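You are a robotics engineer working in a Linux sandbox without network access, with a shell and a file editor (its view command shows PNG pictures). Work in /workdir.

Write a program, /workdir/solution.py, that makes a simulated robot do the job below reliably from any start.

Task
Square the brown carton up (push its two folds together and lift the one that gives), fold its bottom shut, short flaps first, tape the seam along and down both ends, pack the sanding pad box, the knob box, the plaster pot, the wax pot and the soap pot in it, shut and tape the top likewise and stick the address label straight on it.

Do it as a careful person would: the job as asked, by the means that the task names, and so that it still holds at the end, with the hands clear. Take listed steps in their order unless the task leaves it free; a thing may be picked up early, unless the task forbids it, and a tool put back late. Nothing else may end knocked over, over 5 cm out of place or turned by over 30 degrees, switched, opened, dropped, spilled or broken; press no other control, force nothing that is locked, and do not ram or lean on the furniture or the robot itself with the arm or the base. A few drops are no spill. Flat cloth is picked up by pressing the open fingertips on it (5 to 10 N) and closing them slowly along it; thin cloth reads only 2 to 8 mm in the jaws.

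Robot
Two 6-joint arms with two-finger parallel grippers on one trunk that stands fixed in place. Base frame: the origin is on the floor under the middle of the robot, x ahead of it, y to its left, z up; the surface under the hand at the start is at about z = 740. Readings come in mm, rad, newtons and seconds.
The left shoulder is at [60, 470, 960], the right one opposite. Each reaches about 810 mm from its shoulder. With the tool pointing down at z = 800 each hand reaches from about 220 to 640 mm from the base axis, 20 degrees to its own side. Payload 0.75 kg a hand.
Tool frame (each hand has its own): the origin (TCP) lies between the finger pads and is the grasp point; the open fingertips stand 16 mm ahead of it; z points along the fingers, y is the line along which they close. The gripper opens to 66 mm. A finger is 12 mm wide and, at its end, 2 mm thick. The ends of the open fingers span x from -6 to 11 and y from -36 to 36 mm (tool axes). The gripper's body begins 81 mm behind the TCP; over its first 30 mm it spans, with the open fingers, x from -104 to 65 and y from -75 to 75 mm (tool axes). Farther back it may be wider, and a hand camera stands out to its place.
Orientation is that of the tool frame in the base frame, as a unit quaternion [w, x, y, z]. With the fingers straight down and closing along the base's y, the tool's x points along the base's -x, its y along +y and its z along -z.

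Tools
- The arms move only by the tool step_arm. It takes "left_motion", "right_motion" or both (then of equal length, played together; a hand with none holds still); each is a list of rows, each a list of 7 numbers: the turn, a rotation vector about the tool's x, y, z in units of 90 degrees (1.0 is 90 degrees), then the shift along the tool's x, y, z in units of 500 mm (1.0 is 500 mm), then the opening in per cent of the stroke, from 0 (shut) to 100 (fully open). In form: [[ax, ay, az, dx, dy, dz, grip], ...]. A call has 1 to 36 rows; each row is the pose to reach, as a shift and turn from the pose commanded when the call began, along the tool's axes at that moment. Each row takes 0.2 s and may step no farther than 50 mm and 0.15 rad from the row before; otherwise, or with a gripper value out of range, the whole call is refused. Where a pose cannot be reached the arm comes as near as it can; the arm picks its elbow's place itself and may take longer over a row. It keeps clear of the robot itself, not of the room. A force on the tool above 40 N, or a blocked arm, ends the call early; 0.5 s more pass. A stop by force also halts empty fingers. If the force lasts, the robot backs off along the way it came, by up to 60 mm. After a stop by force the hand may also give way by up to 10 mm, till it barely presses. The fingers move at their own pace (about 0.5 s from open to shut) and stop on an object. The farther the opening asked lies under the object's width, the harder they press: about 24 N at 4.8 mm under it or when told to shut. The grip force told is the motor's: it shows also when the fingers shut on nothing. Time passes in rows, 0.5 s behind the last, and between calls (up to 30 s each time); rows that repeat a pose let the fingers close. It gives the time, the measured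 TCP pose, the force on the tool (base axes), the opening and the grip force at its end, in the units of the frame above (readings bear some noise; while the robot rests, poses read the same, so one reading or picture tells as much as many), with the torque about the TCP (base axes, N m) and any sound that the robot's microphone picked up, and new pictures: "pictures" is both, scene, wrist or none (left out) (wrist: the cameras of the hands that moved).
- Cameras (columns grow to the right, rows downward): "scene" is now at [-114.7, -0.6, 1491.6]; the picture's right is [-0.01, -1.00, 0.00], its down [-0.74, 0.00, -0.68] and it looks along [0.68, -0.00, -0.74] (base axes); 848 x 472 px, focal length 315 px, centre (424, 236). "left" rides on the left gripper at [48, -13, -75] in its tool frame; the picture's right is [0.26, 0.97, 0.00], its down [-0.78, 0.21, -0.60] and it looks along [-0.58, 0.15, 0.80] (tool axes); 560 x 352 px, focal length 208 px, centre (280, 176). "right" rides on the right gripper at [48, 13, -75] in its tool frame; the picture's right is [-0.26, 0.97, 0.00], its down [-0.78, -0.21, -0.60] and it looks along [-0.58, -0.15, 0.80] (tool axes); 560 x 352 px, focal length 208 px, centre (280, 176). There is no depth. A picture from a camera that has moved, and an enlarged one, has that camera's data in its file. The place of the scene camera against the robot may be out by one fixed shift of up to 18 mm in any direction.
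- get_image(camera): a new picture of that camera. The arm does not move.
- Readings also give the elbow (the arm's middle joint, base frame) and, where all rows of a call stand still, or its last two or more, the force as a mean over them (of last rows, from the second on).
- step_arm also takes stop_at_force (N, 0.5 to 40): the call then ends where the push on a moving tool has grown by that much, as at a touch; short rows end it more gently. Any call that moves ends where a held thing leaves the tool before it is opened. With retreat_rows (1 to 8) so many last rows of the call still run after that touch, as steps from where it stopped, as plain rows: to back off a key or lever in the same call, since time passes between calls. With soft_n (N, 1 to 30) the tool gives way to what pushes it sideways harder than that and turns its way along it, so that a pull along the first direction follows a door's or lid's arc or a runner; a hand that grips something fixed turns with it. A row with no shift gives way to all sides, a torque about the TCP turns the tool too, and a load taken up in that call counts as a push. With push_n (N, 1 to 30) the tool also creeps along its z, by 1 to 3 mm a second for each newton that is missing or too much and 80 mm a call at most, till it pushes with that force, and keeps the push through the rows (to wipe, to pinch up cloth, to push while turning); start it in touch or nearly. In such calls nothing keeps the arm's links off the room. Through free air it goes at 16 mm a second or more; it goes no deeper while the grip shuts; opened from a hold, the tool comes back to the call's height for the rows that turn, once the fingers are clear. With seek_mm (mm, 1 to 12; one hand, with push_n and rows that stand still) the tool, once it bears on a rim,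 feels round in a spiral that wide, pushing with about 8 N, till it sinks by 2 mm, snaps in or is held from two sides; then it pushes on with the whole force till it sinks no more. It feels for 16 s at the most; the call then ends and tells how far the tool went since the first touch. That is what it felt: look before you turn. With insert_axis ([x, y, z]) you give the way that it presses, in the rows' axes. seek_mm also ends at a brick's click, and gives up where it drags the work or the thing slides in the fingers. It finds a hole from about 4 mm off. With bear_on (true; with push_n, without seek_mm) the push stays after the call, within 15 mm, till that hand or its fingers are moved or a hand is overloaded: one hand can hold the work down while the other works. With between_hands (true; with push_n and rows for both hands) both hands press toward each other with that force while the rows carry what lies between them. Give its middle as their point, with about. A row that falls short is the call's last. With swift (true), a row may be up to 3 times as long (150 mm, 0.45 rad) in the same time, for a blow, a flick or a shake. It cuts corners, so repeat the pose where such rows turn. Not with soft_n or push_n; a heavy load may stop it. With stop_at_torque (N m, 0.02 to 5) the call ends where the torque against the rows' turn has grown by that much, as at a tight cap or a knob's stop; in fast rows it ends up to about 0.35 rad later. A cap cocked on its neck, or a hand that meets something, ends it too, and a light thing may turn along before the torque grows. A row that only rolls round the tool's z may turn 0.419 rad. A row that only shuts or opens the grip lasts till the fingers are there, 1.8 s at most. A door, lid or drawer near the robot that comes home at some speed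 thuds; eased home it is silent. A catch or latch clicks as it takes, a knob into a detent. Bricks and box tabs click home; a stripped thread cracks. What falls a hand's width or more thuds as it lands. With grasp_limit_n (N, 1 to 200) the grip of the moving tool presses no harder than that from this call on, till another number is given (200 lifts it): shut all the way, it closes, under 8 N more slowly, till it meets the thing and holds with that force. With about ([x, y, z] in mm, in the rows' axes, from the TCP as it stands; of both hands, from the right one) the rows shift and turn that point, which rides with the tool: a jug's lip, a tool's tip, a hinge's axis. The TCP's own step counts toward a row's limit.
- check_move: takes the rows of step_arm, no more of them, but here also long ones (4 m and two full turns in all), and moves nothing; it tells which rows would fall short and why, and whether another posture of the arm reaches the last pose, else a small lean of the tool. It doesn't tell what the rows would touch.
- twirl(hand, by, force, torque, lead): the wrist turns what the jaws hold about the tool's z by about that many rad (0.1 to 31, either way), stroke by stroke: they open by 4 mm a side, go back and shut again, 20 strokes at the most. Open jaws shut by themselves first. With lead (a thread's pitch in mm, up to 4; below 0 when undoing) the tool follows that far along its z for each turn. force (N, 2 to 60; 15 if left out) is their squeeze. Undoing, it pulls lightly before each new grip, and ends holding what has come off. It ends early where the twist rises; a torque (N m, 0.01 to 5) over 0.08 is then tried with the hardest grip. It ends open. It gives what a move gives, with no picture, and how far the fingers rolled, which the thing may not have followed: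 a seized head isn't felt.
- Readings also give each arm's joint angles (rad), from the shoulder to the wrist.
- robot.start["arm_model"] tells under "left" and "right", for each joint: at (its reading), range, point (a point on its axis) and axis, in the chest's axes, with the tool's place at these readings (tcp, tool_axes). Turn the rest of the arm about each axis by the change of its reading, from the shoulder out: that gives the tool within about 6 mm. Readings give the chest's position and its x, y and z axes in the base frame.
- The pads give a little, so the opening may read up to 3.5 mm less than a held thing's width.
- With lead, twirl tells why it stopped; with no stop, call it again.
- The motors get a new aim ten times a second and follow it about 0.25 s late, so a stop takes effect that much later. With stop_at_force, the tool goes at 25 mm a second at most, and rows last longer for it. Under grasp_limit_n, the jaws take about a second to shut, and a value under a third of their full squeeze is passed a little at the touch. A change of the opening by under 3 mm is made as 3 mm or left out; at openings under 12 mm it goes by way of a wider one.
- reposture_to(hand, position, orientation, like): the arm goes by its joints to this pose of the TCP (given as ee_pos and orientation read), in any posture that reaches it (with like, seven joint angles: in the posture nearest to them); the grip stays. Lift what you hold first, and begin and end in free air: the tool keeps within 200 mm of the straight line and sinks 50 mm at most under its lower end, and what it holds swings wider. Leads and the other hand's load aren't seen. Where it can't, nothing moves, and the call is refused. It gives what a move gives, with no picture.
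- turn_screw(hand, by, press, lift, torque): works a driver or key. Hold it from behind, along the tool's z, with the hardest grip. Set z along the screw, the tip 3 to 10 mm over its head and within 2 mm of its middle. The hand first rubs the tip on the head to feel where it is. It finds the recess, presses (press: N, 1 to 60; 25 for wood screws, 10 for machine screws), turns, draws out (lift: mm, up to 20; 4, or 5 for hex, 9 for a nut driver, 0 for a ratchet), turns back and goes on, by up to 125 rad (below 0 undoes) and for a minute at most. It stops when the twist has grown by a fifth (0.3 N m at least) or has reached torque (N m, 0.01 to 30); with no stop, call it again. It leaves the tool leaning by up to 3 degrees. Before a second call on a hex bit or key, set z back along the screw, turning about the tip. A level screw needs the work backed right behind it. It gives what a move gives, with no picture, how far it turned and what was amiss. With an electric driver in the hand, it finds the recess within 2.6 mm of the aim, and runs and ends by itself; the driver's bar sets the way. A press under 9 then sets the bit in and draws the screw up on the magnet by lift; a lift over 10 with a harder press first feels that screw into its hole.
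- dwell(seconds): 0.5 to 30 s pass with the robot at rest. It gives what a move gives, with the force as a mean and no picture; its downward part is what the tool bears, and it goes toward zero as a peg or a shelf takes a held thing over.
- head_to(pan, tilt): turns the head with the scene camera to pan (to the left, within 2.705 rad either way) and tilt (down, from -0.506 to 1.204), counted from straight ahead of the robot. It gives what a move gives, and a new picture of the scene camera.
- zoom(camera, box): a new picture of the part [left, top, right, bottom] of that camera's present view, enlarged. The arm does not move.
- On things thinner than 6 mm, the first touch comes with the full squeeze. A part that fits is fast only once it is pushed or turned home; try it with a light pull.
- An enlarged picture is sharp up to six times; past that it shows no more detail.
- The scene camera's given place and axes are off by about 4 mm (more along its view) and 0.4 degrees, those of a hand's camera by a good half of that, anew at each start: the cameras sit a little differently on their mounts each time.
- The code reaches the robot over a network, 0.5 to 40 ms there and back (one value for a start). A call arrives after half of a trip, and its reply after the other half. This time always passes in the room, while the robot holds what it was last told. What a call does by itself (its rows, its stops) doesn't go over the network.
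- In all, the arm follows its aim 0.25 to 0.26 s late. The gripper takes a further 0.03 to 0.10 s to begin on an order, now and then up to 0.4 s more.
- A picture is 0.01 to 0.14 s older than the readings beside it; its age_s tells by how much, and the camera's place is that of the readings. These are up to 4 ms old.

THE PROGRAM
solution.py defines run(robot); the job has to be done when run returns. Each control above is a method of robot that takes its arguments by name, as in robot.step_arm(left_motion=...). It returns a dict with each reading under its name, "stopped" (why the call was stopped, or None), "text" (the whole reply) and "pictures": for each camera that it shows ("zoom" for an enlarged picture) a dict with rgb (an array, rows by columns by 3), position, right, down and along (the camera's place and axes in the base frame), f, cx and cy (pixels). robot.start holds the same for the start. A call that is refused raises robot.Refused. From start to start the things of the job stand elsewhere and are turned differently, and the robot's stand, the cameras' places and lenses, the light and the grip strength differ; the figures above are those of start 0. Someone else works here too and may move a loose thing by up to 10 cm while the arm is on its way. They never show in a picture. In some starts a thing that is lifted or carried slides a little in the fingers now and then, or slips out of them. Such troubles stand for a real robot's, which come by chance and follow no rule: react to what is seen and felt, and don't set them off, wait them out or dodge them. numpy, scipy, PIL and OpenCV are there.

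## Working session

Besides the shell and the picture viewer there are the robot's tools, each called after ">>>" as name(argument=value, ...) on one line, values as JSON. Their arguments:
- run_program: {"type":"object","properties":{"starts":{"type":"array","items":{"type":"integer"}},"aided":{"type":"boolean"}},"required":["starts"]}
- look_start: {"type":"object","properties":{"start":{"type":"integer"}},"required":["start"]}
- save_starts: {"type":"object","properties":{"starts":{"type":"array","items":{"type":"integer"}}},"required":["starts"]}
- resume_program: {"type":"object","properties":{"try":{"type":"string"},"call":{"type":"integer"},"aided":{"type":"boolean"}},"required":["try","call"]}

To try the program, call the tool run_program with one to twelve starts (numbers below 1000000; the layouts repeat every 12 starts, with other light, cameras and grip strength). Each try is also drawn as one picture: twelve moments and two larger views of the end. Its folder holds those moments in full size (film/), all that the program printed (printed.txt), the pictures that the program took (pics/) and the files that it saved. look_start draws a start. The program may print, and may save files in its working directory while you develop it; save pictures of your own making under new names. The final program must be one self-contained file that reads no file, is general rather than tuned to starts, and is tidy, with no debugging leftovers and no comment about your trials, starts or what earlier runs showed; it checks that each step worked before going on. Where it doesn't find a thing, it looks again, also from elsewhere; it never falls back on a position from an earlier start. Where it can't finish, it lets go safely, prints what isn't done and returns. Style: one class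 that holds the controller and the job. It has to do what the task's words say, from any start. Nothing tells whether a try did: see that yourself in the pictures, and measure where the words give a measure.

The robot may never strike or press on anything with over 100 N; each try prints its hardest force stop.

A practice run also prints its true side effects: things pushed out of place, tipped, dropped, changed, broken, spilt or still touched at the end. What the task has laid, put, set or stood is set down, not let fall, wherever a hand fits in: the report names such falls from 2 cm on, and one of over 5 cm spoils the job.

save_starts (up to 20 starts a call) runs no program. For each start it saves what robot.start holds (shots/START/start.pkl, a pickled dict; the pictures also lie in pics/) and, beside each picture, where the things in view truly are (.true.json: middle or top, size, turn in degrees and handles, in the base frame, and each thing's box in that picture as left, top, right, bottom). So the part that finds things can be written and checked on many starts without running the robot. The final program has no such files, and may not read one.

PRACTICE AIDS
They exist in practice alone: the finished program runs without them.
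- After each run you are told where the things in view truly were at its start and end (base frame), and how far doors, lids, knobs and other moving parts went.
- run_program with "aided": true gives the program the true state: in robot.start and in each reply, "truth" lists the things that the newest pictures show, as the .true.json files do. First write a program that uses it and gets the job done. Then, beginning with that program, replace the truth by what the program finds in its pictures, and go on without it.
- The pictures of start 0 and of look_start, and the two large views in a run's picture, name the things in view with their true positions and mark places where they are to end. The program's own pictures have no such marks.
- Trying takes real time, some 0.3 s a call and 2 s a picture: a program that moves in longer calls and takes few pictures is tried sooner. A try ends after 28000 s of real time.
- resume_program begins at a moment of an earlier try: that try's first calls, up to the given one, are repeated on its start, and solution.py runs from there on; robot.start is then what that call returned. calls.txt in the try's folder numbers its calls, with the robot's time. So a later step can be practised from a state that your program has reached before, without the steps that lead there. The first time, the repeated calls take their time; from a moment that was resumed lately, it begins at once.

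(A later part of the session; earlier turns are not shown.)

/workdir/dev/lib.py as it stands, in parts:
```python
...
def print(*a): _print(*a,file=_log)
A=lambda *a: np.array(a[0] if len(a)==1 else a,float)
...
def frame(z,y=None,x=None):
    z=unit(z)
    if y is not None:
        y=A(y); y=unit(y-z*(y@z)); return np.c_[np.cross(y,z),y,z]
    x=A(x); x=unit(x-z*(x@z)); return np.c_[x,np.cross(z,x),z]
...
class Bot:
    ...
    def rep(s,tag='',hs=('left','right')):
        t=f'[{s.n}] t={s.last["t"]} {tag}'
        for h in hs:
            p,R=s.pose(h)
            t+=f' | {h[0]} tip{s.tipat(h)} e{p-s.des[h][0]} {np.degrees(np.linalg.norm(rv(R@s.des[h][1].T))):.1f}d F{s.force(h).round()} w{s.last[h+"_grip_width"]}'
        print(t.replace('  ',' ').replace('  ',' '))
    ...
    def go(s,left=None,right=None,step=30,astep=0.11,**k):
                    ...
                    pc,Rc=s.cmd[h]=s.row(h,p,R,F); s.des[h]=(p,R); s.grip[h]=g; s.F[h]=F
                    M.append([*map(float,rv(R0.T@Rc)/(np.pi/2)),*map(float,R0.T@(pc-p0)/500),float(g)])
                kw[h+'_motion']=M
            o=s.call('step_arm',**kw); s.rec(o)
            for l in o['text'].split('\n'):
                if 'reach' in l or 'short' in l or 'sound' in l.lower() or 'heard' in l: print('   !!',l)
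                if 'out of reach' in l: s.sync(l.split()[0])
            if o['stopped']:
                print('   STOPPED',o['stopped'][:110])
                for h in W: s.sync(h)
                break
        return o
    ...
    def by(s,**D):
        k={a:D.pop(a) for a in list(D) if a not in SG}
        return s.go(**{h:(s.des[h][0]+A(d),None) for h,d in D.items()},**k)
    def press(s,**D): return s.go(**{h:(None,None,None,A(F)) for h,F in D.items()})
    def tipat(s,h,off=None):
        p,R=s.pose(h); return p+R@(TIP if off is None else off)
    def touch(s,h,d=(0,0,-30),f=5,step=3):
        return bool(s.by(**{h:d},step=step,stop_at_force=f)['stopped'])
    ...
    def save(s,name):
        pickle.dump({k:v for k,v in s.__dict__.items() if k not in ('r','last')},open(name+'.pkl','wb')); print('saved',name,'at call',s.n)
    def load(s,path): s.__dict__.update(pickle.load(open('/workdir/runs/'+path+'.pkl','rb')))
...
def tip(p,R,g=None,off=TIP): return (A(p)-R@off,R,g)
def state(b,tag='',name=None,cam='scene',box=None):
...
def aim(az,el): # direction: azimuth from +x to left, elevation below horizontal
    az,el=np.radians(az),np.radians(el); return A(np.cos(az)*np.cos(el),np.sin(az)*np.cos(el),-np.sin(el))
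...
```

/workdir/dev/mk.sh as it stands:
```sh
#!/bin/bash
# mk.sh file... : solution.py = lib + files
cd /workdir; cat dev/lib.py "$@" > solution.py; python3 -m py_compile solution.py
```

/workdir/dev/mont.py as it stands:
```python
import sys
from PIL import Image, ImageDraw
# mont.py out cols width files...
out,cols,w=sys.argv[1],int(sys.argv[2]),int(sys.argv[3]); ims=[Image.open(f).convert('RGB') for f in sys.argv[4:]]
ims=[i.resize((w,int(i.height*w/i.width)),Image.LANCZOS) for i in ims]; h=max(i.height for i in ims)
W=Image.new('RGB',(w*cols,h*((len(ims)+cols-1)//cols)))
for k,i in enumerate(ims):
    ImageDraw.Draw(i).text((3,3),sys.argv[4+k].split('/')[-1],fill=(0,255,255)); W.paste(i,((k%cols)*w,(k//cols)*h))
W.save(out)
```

```bash
cd /workdir; d=$(ls -d runs/* | tail -1); cat $d/log.txt
```

```text
[2] t=7.1 | l tip[440.9 12.8 847.9] e[ 1. 2.5 -5. ] 1.2d F[-5. 6. 1.] w0.0 | r tip[ 284.5 -139.5 870.9] e[-0.5 0.5 0.9] 0.3d F[ 3. 4. -2.] w0.0
[3] t=8.4 | l tip[441.9 13.1 770.8] e[ 1.9 2.8 -4.1] 1.0d F[ 2. -1. 2.] w0.0 | r tip[ 284.3 -138.5 763.5] e[-0.7 1.5 1.5] 0.5d F[0. 0. 2.] w0.0
[4] t=9.1 | l tip[439.7 11.5 769.9] e[-0.2 1.4 -5.1] 0.4d F[ 5. -5. -3.] w0.0 | r tip[ 285.9 -139.8 761.2] e[ 0.8 0.2 -0.8] 0.4d F[-1. 1. 1.] w0.0
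[5] t=9.8 | l tip[438.8 11. 769.7] e[-1.1 0.9 -5.3] 0.7d F[ 5. -4. -5.] w0.0 | r tip[ 284.6 -140.1 760.3] e[-0.3 -0.1 -1.7] 0.3d F[ 2. 3. -3.] w0.0
[6] t=10.6 | l tip[439.2 10.1 772.9] e[-0.7 0.1 -2.1] 0.2d F[ 6. -4. -4.] w0.0 | r tip[ 284.2 -141.8 761.4] e[-0.7 -1.7 -0.5] 0.7d F[ 1. 4. -4.] w0.0
[7] t=11.5 | l tip[437.8 11.1 766.5] e[-2. 1. -0.5] 0.6d F[-4. 2. 3.] w0.0 | r tip[ 285.3 -139.5 755.3] e[0.3 0.4 1.3] 0.4d F[0. 1. 2.] w0.0
   STOPPED stopped in row 6 (right hand): the force on the tool changed by as much as was asked; the commanded pose now l
True
[8] t=13.2 | r tip[ 285.1 -140.9 743.5] e[0. 0. 0.] 0.0d F[1. 0. 2.] w0.0
   STOPPED stopped in row 3 (left hand): the force on the tool changed by as much as was asked; the commanded pose now li
True
[9] t=14.4 | l tip[439.6 11.3 765.2] e[0. 0. 0.] 0.0d F[ 1. -1. -0.] w0.0 | r tip[ 285.5 -140.6 743.7] e[0.4 0.2 0.2] 0.5d F[-0. -0. 0.] w0.0
[10] t=15.3 | l tip[432.6 13.6 760.2] e[-6.7 2.4 -5. ] 1.2d F[ 4. -2. -1.] w0.0 | r tip[ 285.5 -140.6 743.7] e[0.4 0.2 0.2] 0.5d F[ 0. -0. 1.] w0.0
[11] t=16.0 | r tip[ 284. -140.5 745.1] e[-0.9 -0.5 -0.3] 0.4d F[ 1. 4. -4.] w0.0
[12] t=16.7 | r tip[ 285.1 -139.8 745.8] e[0.1 0.2 0.3] 0.2d F[ 1. 4. -4.] w0.0
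   STOPPED stopped in row 6 (right hand): the force on the tool changed by as much as was asked; the commanded pose now l
True
[13] t=18.6 | r tip[ 298.1 -140.7 744.2] e[0. 0. 0.] 0.0d F[2. 1. 0.] w0.0
saved s at call 13
      carton [436.0, 81.0, 742.0] yaw -89.0 tilt 0 in [391.0, 81.0, 828.0] -89.0 bbf:0 bw:178 fbf:0 ftf:0 lbf:0 ltf:0 lw:2 rbf:0
[15] t=19.5 0 | r tip[ 299.9 -142.6 747.2] e[-3.1 -1.8 -3.2] 0.7d F[-1. -0. -4.] w0.0
      carton [436.0, 81.0, 742.0] yaw -89.0 tilt 0 in [392.0, 81.0, 828.0] -89.0 bbf:0 bw:178 fbf:0 ftf:0 lbf:0 ltf:0 lw:2 rbf:0
[17] t=20.6 10 | r tip[ 302.5 -142. 761.3] e[-1.7 -1.3 -2.8] 0.7d F[-1. 0. -4.] w0.0
      carton [436.0, 81.0, 742.0] yaw -88.0 tilt 0 in [392.0, 80.0, 828.0] -88.0 bbf:0 bw:178 fbf:0 ftf:0 lbf:0 ltf:0 lw:2 rbf:0
[19] t=21.8 20 | r tip[ 306.1 -142.4 774.9] e[-1.7 -1.7 -2.3] 0.7d F[-1. 0. -5.] w0.0
      carton [436.0, 81.0, 742.0] yaw -88.0 tilt 0 in [392.0, 80.0, 828.0] -88.0 bbf:0 bw:178 fbf:0 ftf:0 lbf:0 ltf:0 lw:2 rbf:0
[21] t=23.1 35 | r tip[ 314.7 -141.4 792.9] e[-2.4 -0.7 -2.3] 0.7d F[-1. 0. -4.] w0.0
      carton [436.0, 81.0, 742.0] yaw -88.0 tilt 0 in [392.0, 80.0, 828.0] -88.0 bbf:0 bw:178 fbf:0 ftf:0 lbf:0 ltf:0 lw:2 rbf:0
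[23] t=24.4 50 | r tip[ 329.1 -143.1 806.7] e[-1.8 -2.3 -3.5] 0.8d F[-0. -0. -4.] w0.0
      carton [436.0, 81.0, 742.0] yaw -88.0 tilt 0 in [392.0, 80.0, 828.0] -88.0 bbf:0 bw:178 fbf:0 ftf:0 lbf:0 ltf:0 lw:2 rbf:0
[25] t=26.0 70 | r tip[ 351.1 -143.5 818.9] e[-3.1 -2.7 -4.8] 1.0d F[-0. 0. -4.] w0.0
      carton [436.0, 81.0, 742.0] yaw -88.0 tilt 0 in [392.0, 80.0, 828.0] -88.0 bbf:0 bw:178 fbf:0 ftf:0 lbf:0 ltf:0 lw:2 rbf:0
[27] t=27.6 90 | r tip[ 377. -143.4 824.1] e[-3.9 -2.6 -4.3] 0.9d F[-4. -4. 1.] w0.0
      carton [436.0, 81.0, 742.0] yaw -88.0 tilt 0 in [392.0, 80.0, 828.0] -88.0 bbf:0 bw:178 fbf:0 ftf:0 lbf:0 ltf:0 lw:2 rbf:0
      carton [436.0, 81.0, 742.0] yaw -88.0 tilt 0 in [392.0, 80.0, 828.0] -88.0 bbf:0 bw:178 fbf:0 ftf:0 lbf:0 ltf:0 lw:2 rbf:0
saved s2 at call 30
```

```bash
cd /workdir; sed -i "s/o\['stopped'\]\[:110\]/o['stopped'][:260]/" dev/lib.py; cat > dev/e1.py <<'EOF'
def run(robot):
    b=Bot(robot); h='right'; b.load('012_start6/s')
    R=frame(aim(0,66),x=-X); z0=743.5
    b.by(left=[0,0,-2]); b.touch('left',f=9); b.rep('',['left']); b.by(left=[0,0,-3]); b.press(left=[0,0,-12]); b.rep()
    P=b.tipat(h); H=A(P[0]+83,P[1],z0+12); F=A(7,0,0)
    b.go(right=(*tip(P+A(2,0,3),R),F)); b.rep()
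    for a in (0,10,20,35,50,70,90):
        d=A(-np.cos(np.radians(a)),0,np.sin(np.radians(a)))
        P=H+80*d-Z*5; b.go(right=(*tip(P,R),-6*d),step=8); b.rep(a,[h])
        state(b,'',f'v{a}',box=[300,170,520,330])
    b.save('s1'); b.press(right=[0,0,0]); b.by(right=[-50,0,0]); state(b,'','w',box=[300,170,520,330]); b.save('s2')
EOF
dev/mk.sh dev/e1.py
```

```text
(no output)
```

>>> resume_program(try="012_start6", call=13, aided=true)

```text
start 6: the program ran to its end; ended at 34 s after 22 calls; force stops 0; side effects: parcel back is still touched; picture: runs/013_start6/film.png
truly, at the start (base frame, mm): brown carton middle [435.0, 80.0, 742.0], turned -90.0 degrees; sanding pad box middle [567.0, 392.0, 766.0], turned 114.0 degrees; brown carton inside top [390.0, 80.0, 828.0], turned -90.0 degrees; knob box middle [665.0, 388.0, 769.0], turned 114.0 degrees; plaster pot middle [502.0, 317.0, 780.0], turned 114.0 degrees; wax pot middle [630.0, 466.0, 769.0], turned 114.0 degrees; soap pot middle [467.0, 396.0, 783.0], turned 114.0 degrees; address label middle [439.0, -445.0, 815.0], turned -90.0 degrees; brown carton back bottom flap middle [341.0, -90.0, 752.0], turned to 0.0 degrees (shut 90.0, open 0.0); brown carton back wall middle [435.0, -90.0, 752.0], turned to 178.0 degrees (shut 90.0, open 0.0); brown carton front bottom flap middle [341.0, 80.0, 742.0], turned to 0.0 degrees (shut 90.0, open 0.0); brown carton left bottom flap middle [345.0, 115.0, 749.0], turned to 0.0 degrees (shut 90.0, open 0.0); brown carton back top flap middle [529.0, -90.0, 752.0], turned to 0.0 degrees (shut 90.0, open 0.0); brown carton left wall middle [435.0, 115.0, 749.0], turned to 2.0 degrees (shut 90.0, open 0.0); brown carton front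 top flap middle [529.0, 80.0, 742.0], turned to 0.0 degrees (shut 90.0, open 0.0); brown carton left top flap middle [525.0, 115.0, 749.0], turned to 0.0 degrees (shut 90.0, open 0.0)
truly, at the end (base frame, mm): brown carton middle [434.0, 80.0, 742.0], turned -86.0 degrees; sanding pad box middle [567.0, 392.0, 766.0], turned 114.0 degrees; brown carton inside top [390.0, 77.0, 828.0], turned -86.0 degrees; knob box middle [665.0, 388.0, 769.0], turned 114.0 degrees; plaster pot middle [502.0, 317.0, 780.0], turned 114.0 degrees; wax pot middle [630.0, 466.0, 769.0], turned 114.0 degrees; soap pot middle [467.0, 396.0, 783.0], turned 114.0 degrees; address label middle [439.0, -445.0, 815.0], turned -90.0 degrees; brown carton left wall middle [432.0, 115.0, 749.0], turned to 2.0 degrees (shut 90.0, open 0.0); brown carton back wall middle [447.0, -89.0, 752.0], turned to 178.0 degrees (shut 90.0, open 0.0); brown carton right bottom flap middle [360.0, -131.0, 745.0], turned to -0.0 degrees (shut 90.0, open 0.0); brown carton back bottom flap middle [354.0, -97.0, 752.0], turned to -0.2 degrees (shut 90.0, open 0.0); brown carton front bottom flap middle [341.0, 73.0, 742.0], turned to 0.1 degrees (shut 90.0, open 0.0); brown carton front top flap middle [528.0, 87.0, 742.0], turned to 0.1 degrees (shut 90.0, open 0.0); brown carton left bottom flap middle [342.0, 108.0, 749.0], turned to 0.0 degrees (shut 90.0, open 0.0); brown carton left top flap middle [521.0, 122.0, 749.0], turned to 0.0 degrees (shut 90.0, open 0.0)
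truly, parts that move: brown carton back bottom flap turns from 90 (shut) to 0 (open) degrees: 0 at the start, -3 to 0.3 on the way, -0.2 at the end; brown carton back wall turns from 90 (shut) to 0 (open) degrees: 178 at the start, 178 to 178 on the way, 178 at the end; brown carton front bottom flap turns from 90 (shut) to 0 (open) degrees: 0 at the start, 0 to 0.1 on the way, 0.1 at the end; brown carton left bottom flap turns from 90 (shut) to 0 (open) degrees: 0 at the start, 0 to 0 on the way, 0 at the end; brown carton back top flap turns from 90 (shut) to 0 (open) degrees: 0 at the start, 0 to 0 on the way, 0 at the end; brown carton left wall turns from 90 (shut) to 0 (open) degrees: 2 at the start, 2 to 2 on the way, 2 at the end; brown carton front top flap turns from 90 (shut) to 0 (open) degrees: 0 at the start, 0 to 0.1 on the way, 0.1 at the end; brown carton left top flap turns from 90 (shut) to 0 (open) degrees: 0 at the start, 0 to 0 on the way, 0 at the end
```

```bash
cd /workdir; d=$(ls -d runs/* | tail -1); cat $d/log.txt
```

```text
   STOPPED stopped in row 4 (left hand): the force on the tool changed by as much as was asked; the commanded pose now lies on the row's line, as far along as the tool got
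[15] t=20.7 | l tip[434.8 10.3 757.5] e[0. 0. 0.] 0.0d F[ 2. -1. 0.] w0.0
[17] t=22.6 | l tip[434.6 9.9 757.5] e[-0.2 -0.3 3. ] 0.6d F[ 4. -6. 7.] w0.0 | r tip[ 297.8 -140.8 744. ] e[-0.3 -0.1 -0.2] 0.2d F[-2. 0. 0.] w0.0
[18] t=23.3 | l tip[434.7 10.7 757.4] e[-0.1 0.4 2.9] 0.4d F[ 2. -2. 9.] w0.0 | r tip[ 309.8 -148.1 747.2] e[ 9.9 -7.2 0.1] 0.9d F[-2. -0. -5.] w0.0
[19] t=24.0 0 | r tip[ 311. -148.7 749.7] e[10.1 -7.7 -0.8] 1.3d F[-3. -1. -6.] w0.0
      carton [435.0, 79.0, 742.0] yaw -86.0 tilt 0 in [390.0, 76.0, 828.0] -86.0 bbf:-3 bw:178 fbf:0 ftf:0 lbf:0 ltf:0 lw:2 rbf:0
[21] t=25.2 10 | r tip[ 312.6 -149. 763.2] e[10.6 -8. -1.2] 1.4d F[-0. -1. -4.] w0.0
      carton [435.0, 80.0, 742.0] yaw -86.0 tilt 0 in [390.0, 76.0, 828.0] -86.0 bbf:0 bw:178 fbf:0 ftf:0 lbf:0 ltf:0 lw:2 rbf:0
[23] t=26.3 20 | r tip[ 318. -150.2 778.5] e[12.3 -9.2 0.6] 1.6d F[-1. -1. -4.] w0.0
      carton [434.0, 80.0, 742.0] yaw -86.0 tilt 0 in [390.0, 76.0, 828.0] -86.0 bbf:0 bw:178 fbf:0 ftf:0 lbf:0 ltf:0 lw:2 rbf:0
[25] t=27.6 35 | r tip[ 324.3 -150.4 793.9] e[ 9.1 -9.4 -2.5] 1.5d F[-1. -1. -5.] w0.0
      carton [434.0, 80.0, 742.0] yaw -86.0 tilt 0 in [390.0, 76.0, 828.0] -86.0 bbf:0 bw:178 fbf:0 ftf:0 lbf:0 ltf:0 lw:2 rbf:0
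[27] t=28.9 50 | r tip[ 336. -150.2 806.9] e[ 6.7 -9.1 -4.8] 1.7d F[-1. -0. -4.] w0.0
      carton [434.0, 80.0, 742.0] yaw -86.0 tilt 0 in [390.0, 76.0, 828.0] -86.0 bbf:0 bw:178 fbf:0 ftf:0 lbf:0 ltf:0 lw:2 rbf:0
[29] t=30.5 70 | r tip[ 354.1 -147.7 819.1] e[ 1. -6.7 -6.5] 1.7d F[-2. -2. -2.] w0.0
      carton [434.0, 80.0, 742.0] yaw -86.0 tilt 0 in [390.0, 77.0, 828.0] -86.0 bbf:0 bw:178 fbf:0 ftf:0 lbf:0 ltf:0 lw:2 rbf:0
[31] t=32.0 90 | r tip[ 373.7 -145. 821. ] e[-6.7 -3.9 -9.4] 1.9d F[-4. -3. 0.] w0.0
      carton [434.0, 80.0, 742.0] yaw -86.0 tilt 0 in [390.0, 77.0, 828.0] -86.0 bbf:0 bw:178 fbf:0 ftf:0 lbf:0 ltf:0 lw:2 rbf:0
saved s1 at call 32
      carton [434.0, 80.0, 742.0] yaw -86.0 tilt 0 in [390.0, 77.0, 828.0] -86.0 bbf:0 bw:178 fbf:0 ftf:0 lbf:0 ltf:0 lw:2 rbf:0
saved s2 at call 35
```

```bash
cd /workdir && cat dev/lib.py && cat dev/mk.sh && ls dev runs
```

```text
import numpy as np, json, os, time, pickle
import cv2
from PIL import Image
from scipy.spatial.transform import Rotation as Rot
np.set_printoptions(precision=1, suppress=True, linewidth=200)
_log=open('log.txt','w',buffering=1)
_print=print
def print(*a): _print(*a,file=_log)
A=lambda *a: np.array(a[0] if len(a)==1 else a,float)
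def unit(v):
    v=np.asarray(v,float); return v/np.linalg.norm(v)
def rot(axis,deg): return Rot.from_rotvec(unit(axis)*np.radians(deg)).as_matrix()
def q2R(q): return Rot.from_quat([q[1],q[2],q[3],q[0]]).as_matrix()
def R2q(R):
    x,y,z,w=Rot.from_matrix(R).as_quat(); return [w,x,y,z]
def rv(R): return Rot.from_matrix(R).as_rotvec()
def frame(z,y=None,x=None):
    z=unit(z)
    if y is not None:
        y=A(y); y=unit(y-z*(y@z)); return np.c_[np.cross(y,z),y,z]
    x=A(x); x=unit(x-z*(x@z)); return np.c_[x,np.cross(z,x),z]
X,Y,Z=np.eye(3)
SG={'left':-1,'right':1}
LO=A(-3.054,-1.815,0.035,-3.054,-1.8326,-3.054); HI=A(3.054,1.2217,3.1067,3.054,2.199,3.054)
def Rx(a): c,s=np.cos(a),np.sin(a); return np.array([[1,0,0],[0,c,-s],[0,s,c]])
def Ry(a): c,s=np.cos(a),np.sin(a); return np.array([[c,0,s],[0,1,0],[-s,0,c]])
def Rz(a): c,s=np.cos(a),np.sin(a); return np.array([[c,-s,0],[s,c,0],[0,0,1]])
T0=np.array([[0,0,1],[0,1,0],[-1,0,0]],float)  # tool axes in last link frame (x along the link)
def fk(side,q,full=False):
    if len(q)==7: q=[q[0],q[1],q[3],q[4],q[5],q[6]]
    s=SG[side]; S=A(60,-470*s,960)
    R1=Rz(s*q[0])@Ry(q[1]); E=S+R1@A(59.55,0,300)
    R2=R1@Ry(q[2]-np.pi/2); W=E+R2@A(300,0,0)
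    R3=R2@Rx(s*q[3])@Ry(q[4])@Rx(s*q[5])
    P=W+R3@A(199.7,0,0)
    return (P,R3@T0,E,W) if full else (P,R3@T0)
def ik(side,p,R):
    """all elbow-up solutions (q, margin)"""
    s=SG[side]; S=A(60,-470*s,960); W=A(p)-R[:,2]*199.7-S
    a=np.arctan2(W[1],W[0]); r=np.hypot(W[0],W[1]); d=np.linalg.norm(W)
    L1=np.hypot(59.55,300); L2=300
    c=(L1*L1+d*d-L2*L2)/(2*L1*d)
    if abs(c)>1: return []
    q2=np.pi/2-np.arctan2(W[2],r)-np.arccos(c)-np.arctan2(59.55,300)
    E=Ry(q2)@A(59.55,0,300); pit=np.arctan2(E[2]-W[2],r-E[0]); q3=pit+np.pi/2-q2
    M=(Rz(a)@Ry(pit)).T@R@T0.T
    out=[]
    for sg in (1,-1):
        q5=sg*np.arccos(np.clip(M[0,0],-1,1))
        q4=np.arctan2(sg*M[1,0],-sg*M[2,0]); q6=np.arctan2(sg*M[0,1],sg*M[0,2])
        q=A(s*a,q2,q3,s*q4,q5,s*q6)
        out.append((q,float(min((q-LO).min(),(HI-q).min()))))
    return out
CAM={'left':(A(48,-13,-75),np.c_[unit([.26,.97,0]),unit([-.78,.21,-.6]),unit([-.58,.15,.8])]),
     'right':(A(48,13,-75),np.c_[unit([-.26,.97,0]),unit([-.78,-.21,-.6]),unit([-.58,-.15,.8])])}
def project(c,P):
    d=np.asarray(P,float)-c['position']; z=d@A(c['along'])
    return np.stack([c['cx']+c['f']*(d@A(c['right']))/z,c['cy']+c['f']*(d@A(c['down']))/z],-1)
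def ray(c,u,v):
    u=np.asarray(u,float)[...,None]; v=np.asarray(v,float)[...,None]
    return A(c['along'])+(u-c['cx'])/c['f']*A(c['right'])+(v-c['cy'])/c['f']*A(c['down'])
def hit(c,u,v,z):
    d=ray(c,u,v); return A(c['position'])+d*((z-c['position'][2])/d[...,2])[...,None]
DB=A(5,11,8,5,4,5)/1e3; KJ=A(55,280,280,25,100,25)
def near(h,p,R,q):
    c=ik(h,p,R)
    if not c: return None
    c=[x[0]+np.r_[0,0,0,1,0,1]*2*np.pi*np.round((q-x[0])/(2*np.pi)) for x in c]
    return min(c,key=lambda x:np.abs(x-q).sum())
class Bot:
    def __init__(s,robot):
        s.r=robot; s.last=robot.start; s.n=0; s.truth={}; s.cmd={}; s.des={}; s.qd={}; s.dir={}; s.bias={}; s.grip={}; s.F={}; s.extra={}
        for h in SG: s.sync(h); s.grip[h]=100.; s.bias[h]=np.zeros(6)
        s.note(robot.start)
    def sync(s,h):
        s.cmd[h]=s.des[h]=s.pose(h); s.qd[h]=s.q(h); s.dir[h]=np.zeros(6); s.F[h]=np.zeros(3)
    def note(s,o):
        if 'left_ee_pos' in o: s.last=o
        for t in o.get('truth') or []: s.truth[t['name']]=t
        return o
    def call(s,name,**k):
        o=getattr(s.r,name)(**k); s.n+=1
        return s.note(o)
    def pose(s,h): return A(s.last[h+'_ee_pos']),q2R(s.last[h+'_orientation'])
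    def q(s,h): return np.delete(A(s.last[h+'_joint angles']),2)
    def force(s,h): return A(s.last[h+'_ft_force'])
    def rep(s,tag='',hs=('left','right')):
        t=f'[{s.n}] t={s.last["t"]} {tag}'
        for h in hs:
            p,R=s.pose(h)
            t+=f' | {h[0]} tip{s.tipat(h)} e{p-s.des[h][0]} {np.degrees(np.linalg.norm(rv(R@s.des[h][1].T))):.1f}d F{s.force(h).round()} w{s.last[h+"_grip_width"]}'
        print(t.replace('  ',' ').replace('  ',' '))
    def row(s,h,p,R,F):
        q=near(h,p,R,s.qd[h])
        assert q is not None,('unreachable',h,p,R[:,2])
        s.dir[h]=np.clip(s.dir[h]+(q-s.qd[h])/.002,-1,1); s.qd[h]=q
        qc=q+s.bias[h]+DB*s.dir[h]
        if F.any(): qc=qc+jac(h,q)[:3].T@F/KJ
        return fk(h,qc)
    def go(s,left=None,right=None,step=30,astep=0.11,**k):
        W={h:(w if isinstance(w,list) else [w]) for h,w in (('left',left),('right',right)) if w is not None}
        n=max(len(w) for w in W.values()); rows={h:[] for h in W}
        cur={h:(*s.des[h],s.grip[h],s.F[h]) for h in W}
        for i in range(n):
            nx={}; m=1
            for h,w in W.items():
                w=tuple(w[min(i,len(w)-1)])+(None,None,None)
                nx[h]=[c if x is None else (x if j==2 else A(x)) for j,(c,x) in enumerate(zip(cur[h],w))]
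                m=max(m,int(np.ceil(np.linalg.norm(nx[h][0]-cur[h][0])/step-1e-6)),int(np.ceil(np.linalg.norm(rv(cur[h][1].T@nx[h][1]))/astep-1e-6)),int(np.ceil(np.linalg.norm(nx[h][3]-cur[h][3])/8)))
            for h in W:
                d=rv(cur[h][1].T@nx[h][1])
                for j in range(1,m+1):
                    f=j/m; rows[h].append((cur[h][0]+f*(nx[h][0]-cur[h][0]),cur[h][1]@Rot.from_rotvec(d*f).as_matrix(),nx[h][2],cur[h][3]+f*(nx[h][3]-cur[h][3])))
            cur=nx
        N=len(next(iter(rows.values())))
        for a in range(0,N,36):
            kw=dict(k)
            if a+36<N: kw.pop('pictures',None)
            for h in W:
                p0,R0=s.cmd[h]; M=[]
                for p,R,g,F in rows[h][a:a+36]:
                    pc,Rc=s.cmd[h]=s.row(h,p,R,F); s.des[h]=(p,R); s.grip[h]=g; s.F[h]=F
                    M.append([*map(float,rv(R0.T@Rc)/(np.pi/2)),*map(float,R0.T@(pc-p0)/500),float(g)])
                kw[h+'_motion']=M
            o=s.call('step_arm',**kw); s.rec(o)
            for l in o['text'].split('\n'):
                if 'reach' in l or 'short' in l or 'sound' in l.lower() or 'heard' in l: print('   !!',l)
                if 'out of reach' in l: s.sync(l.split()[0])
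            if o['stopped']:
                print('   STOPPED',o['stopped'][:260])
                for h in W: s.sync(h)
                break
        return o
    def rec(s,o):
        with open('rec.jsonl','a') as f:
            f.write(json.dumps({h:dict(n=s.n,qd=s.qd[h].tolist(),dir=s.dir[h].tolist(),bias=s.bias[h].tolist(),Fd=s.F[h].tolist(),q=s.q(h).tolist(),F=o[h+'_ft_force'],M=o[h+'_moment'],st=bool(o['stopped'])) for h in SG})+'\n')
    def jpath(s,h,poses):
        q=s.qd[h]; out=[]
        for w in poses:
            p,R=w[0],w[1]; g=w[2] if len(w)>2 else None
            c=[x for x in ik(h,p,R) if x[1]>0]
            assert c,('unreachable',h,p,R[:,2],ik(h,p,R))
            q1=min(c,key=lambda x:np.abs(x[0]-q).sum())[0]; m=max(1,int(np.ceil(np.abs(q1-q).max()/0.075)))
            for j in range(1,m+1): out.append((*fk(h,q+(q1-q)*j/m),g))
            q=q1
        return out
    def goj(s,left=None,right=None,**k):
        W={h:s.jpath(h,w if isinstance(w,list) else [w]) for h,w in (('left',left),('right',right)) if w is not None}
        return s.go(**W,**{**dict(step=34,astep=0.115),**k})
    def settle(s,*hs,tol=1.5,n=3):
        for i in range(n):
            W={}
            for h in hs:
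                p,R=s.pose(h)
                if np.linalg.norm(p-s.des[h][0])<tol and np.linalg.norm(rv(R@s.des[h][1].T))<.02: continue
                d=s.qd[h]-near(h,p,R,s.qd[h]); big=np.abs(d)>A(1.2,1.2,1.5,8,3,8)/1e3
                rev=big&(np.sign(d)*s.dir[h]<.9)
                s.bias[h]=s.bias[h]+np.where(big,np.where(rev,.6,.9)*d,0); s.dir[h]=np.where(rev,np.sign(d)*.8,s.dir[h]); W[h]=s.des[h]
            if not W: break
            s.go(**W)
    def by(s,**D):
        k={a:D.pop(a) for a in list(D) if a not in SG}
        return s.go(**{h:(s.des[h][0]+A(d),None) for h,d in D.items()},**k)
    def press(s,**D): return s.go(**{h:(None,None,None,A(F)) for h,F in D.items()})
    def tipat(s,h,off=None):
        p,R=s.pose(h); return p+R@(TIP if off is None else off)
    def touch(s,h,d=(0,0,-30),f=5,step=3):
        return bool(s.by(**{h:d},step=step,stop_at_force=f)['stopped'])
    def repo(s,h,p,R,like=None):
        k={} if like is None else dict(like=[float(x) for x in np.insert(like,2,0)])
        o=s.call('reposture_to',hand=h,position=[float(x) for x in p],orientation=[float(x) for x in R2q(R)],**k)
        s.sync(h); s.cmd[h]=s.des[h]=(A(p),R); s.qd[h]=near(h,p,R,s.q(h)); return o
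    def pic(s,cam='scene',name=None,box=None):
        o=s.call('zoom',camera=cam,box=[float(b) for b in box]) if box is not None else s.call('get_image',camera=cam)
        c=o['pictures']['zoom' if box is not None else cam]
        if name:
            Image.fromarray(c['rgb']).save(name+'.png'); json.dump({k:(v.tolist() if hasattr(v,'tolist') else v) for k,v in c.items() if k!='rgb'},open(name+'.json','w'))
        return c
    def save(s,name):
        pickle.dump({k:v for k,v in s.__dict__.items() if k not in ('r','last')},open(name+'.pkl','wb')); print('saved',name,'at call',s.n)
    def load(s,path): s.__dict__.update(pickle.load(open('/workdir/runs/'+path+'.pkl','rb')))
def campose(h,pos,at,right):
    al=unit(A(at)-A(pos)); C=frame(al,x=right)
    U,_,V=np.linalg.svd(CAM[h][1]); R=C@(U@V).T
    return A(pos)-R@CAM[h][0],R
TIP=A(2,0,16)
def tip(p,R,g=None,off=TIP): return (A(p)-R@off,R,g)
def state(b,tag='',name=None,cam='scene',box=None):
    b.truth={k:v for k,v in b.truth.items() if 'carton' not in k}
    b.pic(cam,name,box)
    t=b.truth; s=tag+' '
    c=t.get('brown carton')
    if c: s+=f"carton {c['centre']} yaw {c['yaw']} tilt {c['tilt']} "
    c=t.get('brown carton inside')
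    if c: s+=f"in {c['top']} {c['yaw']} "
    s+=' '.join(''.join(w[0] for w in k.split()[2:]).replace('f','',0)+':'+str(round(v['now'])) for k,v in sorted(t.items()) if 'now' in v)
    print('    ',s)

def jac(h,q):
    q=A(q); q=np.delete(q,2) if len(q)==7 else q
    p,R=fk(h,q); J=np.zeros((6,6))
    for i in range(6):
        d=np.zeros(6); d[i]=1e-5; p1,R1=fk(h,q+d); J[:3,i]=(p1-p)/1e-2; J[3:,i]=rv(R1@R.T)/1e-5
    return J

def aim(az,el): # direction: azimuth from +x to left, elevation below horizontal
    az,el=np.radians(az),np.radians(el); return A(np.cos(az)*np.cos(el),np.sin(az)*np.cos(el),-np.sin(el))
def reach(h,p,R): return max([m for q,m in ik(h,p,R)],default=-9)
#!/bin/bash
# mk.sh file... : solution.py = lib + files
cd /workdir; cat dev/lib.py "$@" > solution.py; python3 -m py_compile solution.py
dev:
e1.py
lib.py
mk.sh
mont.py
rect.py
t.py

runs:
002_start5
003_start5
004_start5
005_start6
006_start6
007_start6
008_start6
009_start6
010_start6
011_start6
012_start6
013_start6
```

View /workdir/start0/pics/000_scene.png

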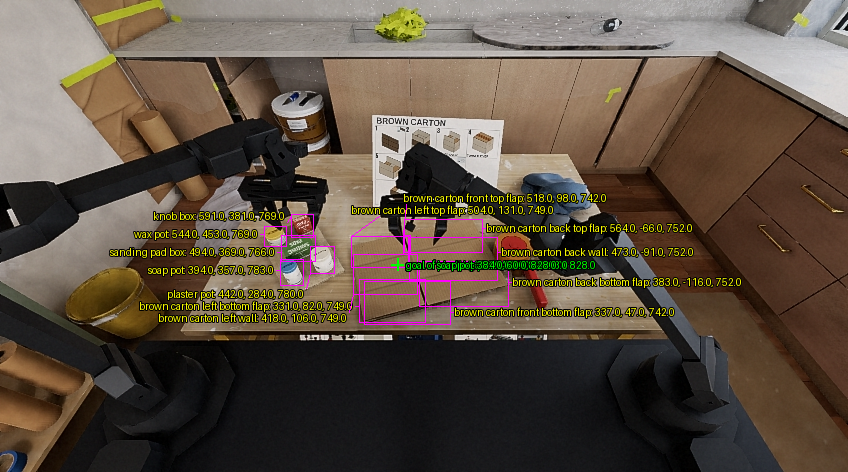

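```bash
cd /workdir && ls runs/*/ | head -150; cat dev/e1.py; ls tmp | head -80
```

```text
runs/002_start5/:
calls.txt
film
film.png
pics
printed.txt
solution.py
z_card.png
z_card1.png
z_card2.png
z_card3.png
z_card4.png
z_carton.png
z_goods.png
z_gun.png
z_label.png

runs/003_start5/:
calls.txt
film
film.png
pics
printed.txt
solution.py
v0.json
v0.png
v1.json
v1.png
v2.json
v2.png
v3.json
v3.png
v4.json
v4.png
v5.json
v5.png

runs/004_start5/:
calls.txt
film
film.png
log.txt
pics
printed.txt
solution.py
v0.json
v0.png
v1.json
v1.png
v2.json
v2.png
v3.json
v3.png

runs/005_start6/:
calls.txt
film
film.png
log.txt
pics
printed.txt
solution.py
v0.json
v0.npy
v0.png
v1.json
v1.npy
v1.png
v2.json
v2.npy
v2.png
v3.json
v3.npy
v3.png

runs/006_start6/:
calls.txt
film
film.png
log.txt
pics
printed.txt
s1.pkl
solution.py
v0.json
v0.png
v1.json
v1.png
w05.json
w05.png
w10.json
w10.png
w20.json
w20.png
w30.json
w30.png
w40.json
w40.png
x.json
x.png

runs/007_start6/:
calls.txt
film
film.png
log.txt
pics
printed.txt
solution.py
v14.json
v14.png
v22.json
v22.png
v28.json
v28.png
v34.json
v34.png
v40.json
v40.png

runs/008_start6/:
calls.txt
film
film.png
log.txt
pics
printed.txt
rec.jsonl
solution.py

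runs/009_start6/:
calls.txt
film
film.png
log.txt
pics
printed.txt
rec.jsonl
solution.py
v0.json
v0.png
v1.json
v1.png

runs/010_start6/:
calls.txt
film
film.png
log.txt
pics
def run(robot):
    b=Bot(robot); h='right'; b.load('012_start6/s')
    R=frame(aim(0,66),x=-X); z0=743.5
    b.by(left=[0,0,-2]); b.touch('left',f=9); b.rep('',['left']); b.by(left=[0,0,-3]); b.press(left=[0,0,-12]); b.rep()
    P=b.tipat(h); H=A(P[0]+83,P[1],z0+12); F=A(7,0,0)
    b.go(right=(*tip(P+A(2,0,3),R),F)); b.rep()
    for a in (0,10,20,35,50,70,90):
        d=A(-np.cos(np.radians(a)),0,np.sin(np.radians(a)))
        P=H+80*d-Z*5; b.go(right=(*tip(P,R),-6*d),step=8); b.rep(a,[h])
        state(b,'',f'v{a}',box=[300,170,520,330])
    b.save('s1'); b.press(right=[0,0,0]); b.by(right=[-50,0,0]); state(b,'','w',box=[300,170,520,330]); b.save('s2')
a.png
b.png
log.txt
m0.png
m1.png
```

```bash
cd /workdir && python3 -c "
import json
d=json.load(open('shots/6/pics/'+sorted(__import__('os').listdir('shots/6/pics'))[0])) if False else None
import os
print(os.listdir('shots/6'),os.listdir('shots/6/pics'))
"; cat shots/6/pics/*scene.true.json | python3 -c "
import json,sys
d=json.load(sys.stdin)
for t in (d if isinstance(d,list) else d.get('things',d)): print(t)
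"
```

```text
['start.pkl', 'pics'] ['000_scene.png', '000_left.json', '000_left.png', '000_scene.json', '000_scene.true.json', '000_right.true.json', '000_right.png', '000_left.true.json', '000_right.json']
{'name': 'brown carton', 'centre': [435.0, 80.0, 742.0], 'size': [240.0, 101.0, 4.0], 'yaw': -90.0, 'tilt': 0, 'foot_top_z': [740.0, 743.0]}
{'name': 'sanding pad box', 'centre': [567.0, 392.0, 766.0], 'size': [85.0, 50.0, 34.0], 'yaw': 114.0, 'tilt': 0, 'foot_top_z': [749.0, 783.0], 'box': [203, 213, 245, 246]}
{'name': 'brown carton inside', 'top': [390.0, 80.0, 828.0], 'size': [228.0, 158.0], 'yaw': -90.0}
{'name': 'knob box', 'centre': [665.0, 388.0, 769.0], 'size': [50.0, 45.0, 40.0], 'yaw': 114.0, 'tilt': 0, 'foot_top_z': [749.0, 789.0], 'box': [220, 188, 248, 215]}
{'name': 'plaster pot', 'centre': [502.0, 317.0, 780.0], 'size': [54.0, 54.0, 62.0], 'yaw': 114.0, 'tilt': 0, 'foot_top_z': [749.0, 811.0], 'box': [234, 226, 265, 259]}
{'name': 'wax pot', 'centre': [630.0, 466.0, 769.0], 'size': [54.0, 54.0, 40.0], 'yaw': 114.0, 'tilt': 0, 'foot_top_z': [749.0, 789.0], 'box': [186, 201, 214, 225]}
{'name': 'soap pot', 'centre': [467.0, 396.0, 783.0], 'size': [42.0, 42.0, 68.0], 'yaw': 114.0, 'tilt': 0, 'foot_top_z': [749.0, 817.0], 'box': [196, 241, 226, 272]}
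{'name': 'address label', 'centre': [439.0, -445.0, 815.0], 'size': [76.0, 114.0, 0.0], 'yaw': -90.0, 'tilt': 0, 'foot_top_z': [814.0, 816.0], 'box': [545, 206, 593, 243]}
{'name': 'brown carton back bottom flap', 'centre': [341.0, -90.0, 752.0], 'handles': [[306.0, -129.0, 752.0]], 'moves': 'turns', 'axis': [0.0, -1.0, 0.0], 'pivot': [384.0, -90.0, 752.0], 'now': 0.0, 'shut_open': [90.0, 0.0], 'box': [375, 267, 482, 310]}
{'name': 'brown carton back wall', 'centre': [435.0, -90.0, 752.0], 'moves': 'turns', 'axis': [-1.0, 0.0, 0.0], 'pivot': [435.0, -210.0, 750.0], 'now': 178.0, 'shut_open': [90.0, 0.0], 'box': [371, 234, 475, 278]}
{'name': 'brown carton front bottom flap', 'centre': [341.0, 80.0, 742.0], 'handles': [[306.0, 119.0, 742.0]], 'moves': 'turns', 'axis': [0.0, 1.0, 0.0], 'pivot': [384.0, 80.0, 742.0], 'now': 0.0, 'shut_open': [90.0, 0.0], 'box': [298, 280, 406, 321]}
{'name': 'brown carton left bottom flap', 'centre': [345.0, 115.0, 749.0], 'handles': [[310.0, 88.0, 750.0]], 'moves': 'turns', 'axis': [0.0, -1.0, 0.03], 'pivot': [388.0, 115.0, 749.0], 'now': 0.0, 'shut_open': [90.0, 0.0], 'box': [298, 276, 374, 319]}
{'name': 'brown carton back top flap', 'centre': [529.0, -90.0, 752.0], 'handles': [[564.0, -90.0, 752.0]], 'moves': 'turns', 'axis': [0.0, 1.0, 0.0], 'pivot': [486.0, -90.0, 752.0], 'now': 0.0, 'shut_open': [90.0, 0.0], 'box': [371, 210, 465, 243]}
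{'name': 'brown carton left wall', 'centre': [435.0, 115.0, 749.0], 'moves': 'turns', 'axis': [-1.0, 0.0, 0.0], 'pivot': [435.0, 30.0, 750.0], 'now': 2.0, 'shut_open': [90.0, 0.0], 'box': [299, 245, 373, 286]}
{'name': 'brown carton front top flap', 'centre': [529.0, 80.0, 742.0], 'handles': [[564.0, 80.0, 742.0]], 'moves': 'turns', 'axis': [0.0, -1.0, 0.0], 'pivot': [486.0, 80.0, 742.0], 'now': 0.0, 'shut_open': [90.0, 0.0], 'box': [369, 221, 373, 244]}
{'name': 'brown carton left top flap', 'centre': [525.0, 115.0, 749.0], 'handles': [[560.0, 115.0, 749.0]], 'moves': 'turns', 'axis': [0.0, 1.0, -0.03], 'pivot': [482.0, 115.0, 749.0], 'now': 0.0, 'shut_open': [90.0, 0.0], 'box': [304, 220, 371, 253]}
```

```bash
cd /workdir && python3 dev/mont.py tmp/a.png 2 800 runs/002_start5/z_card1.png runs/002_start5/z_card2.png runs/002_start5/z_card3.png runs/002_start5/z_card4.png
```

```text
(no output)
```

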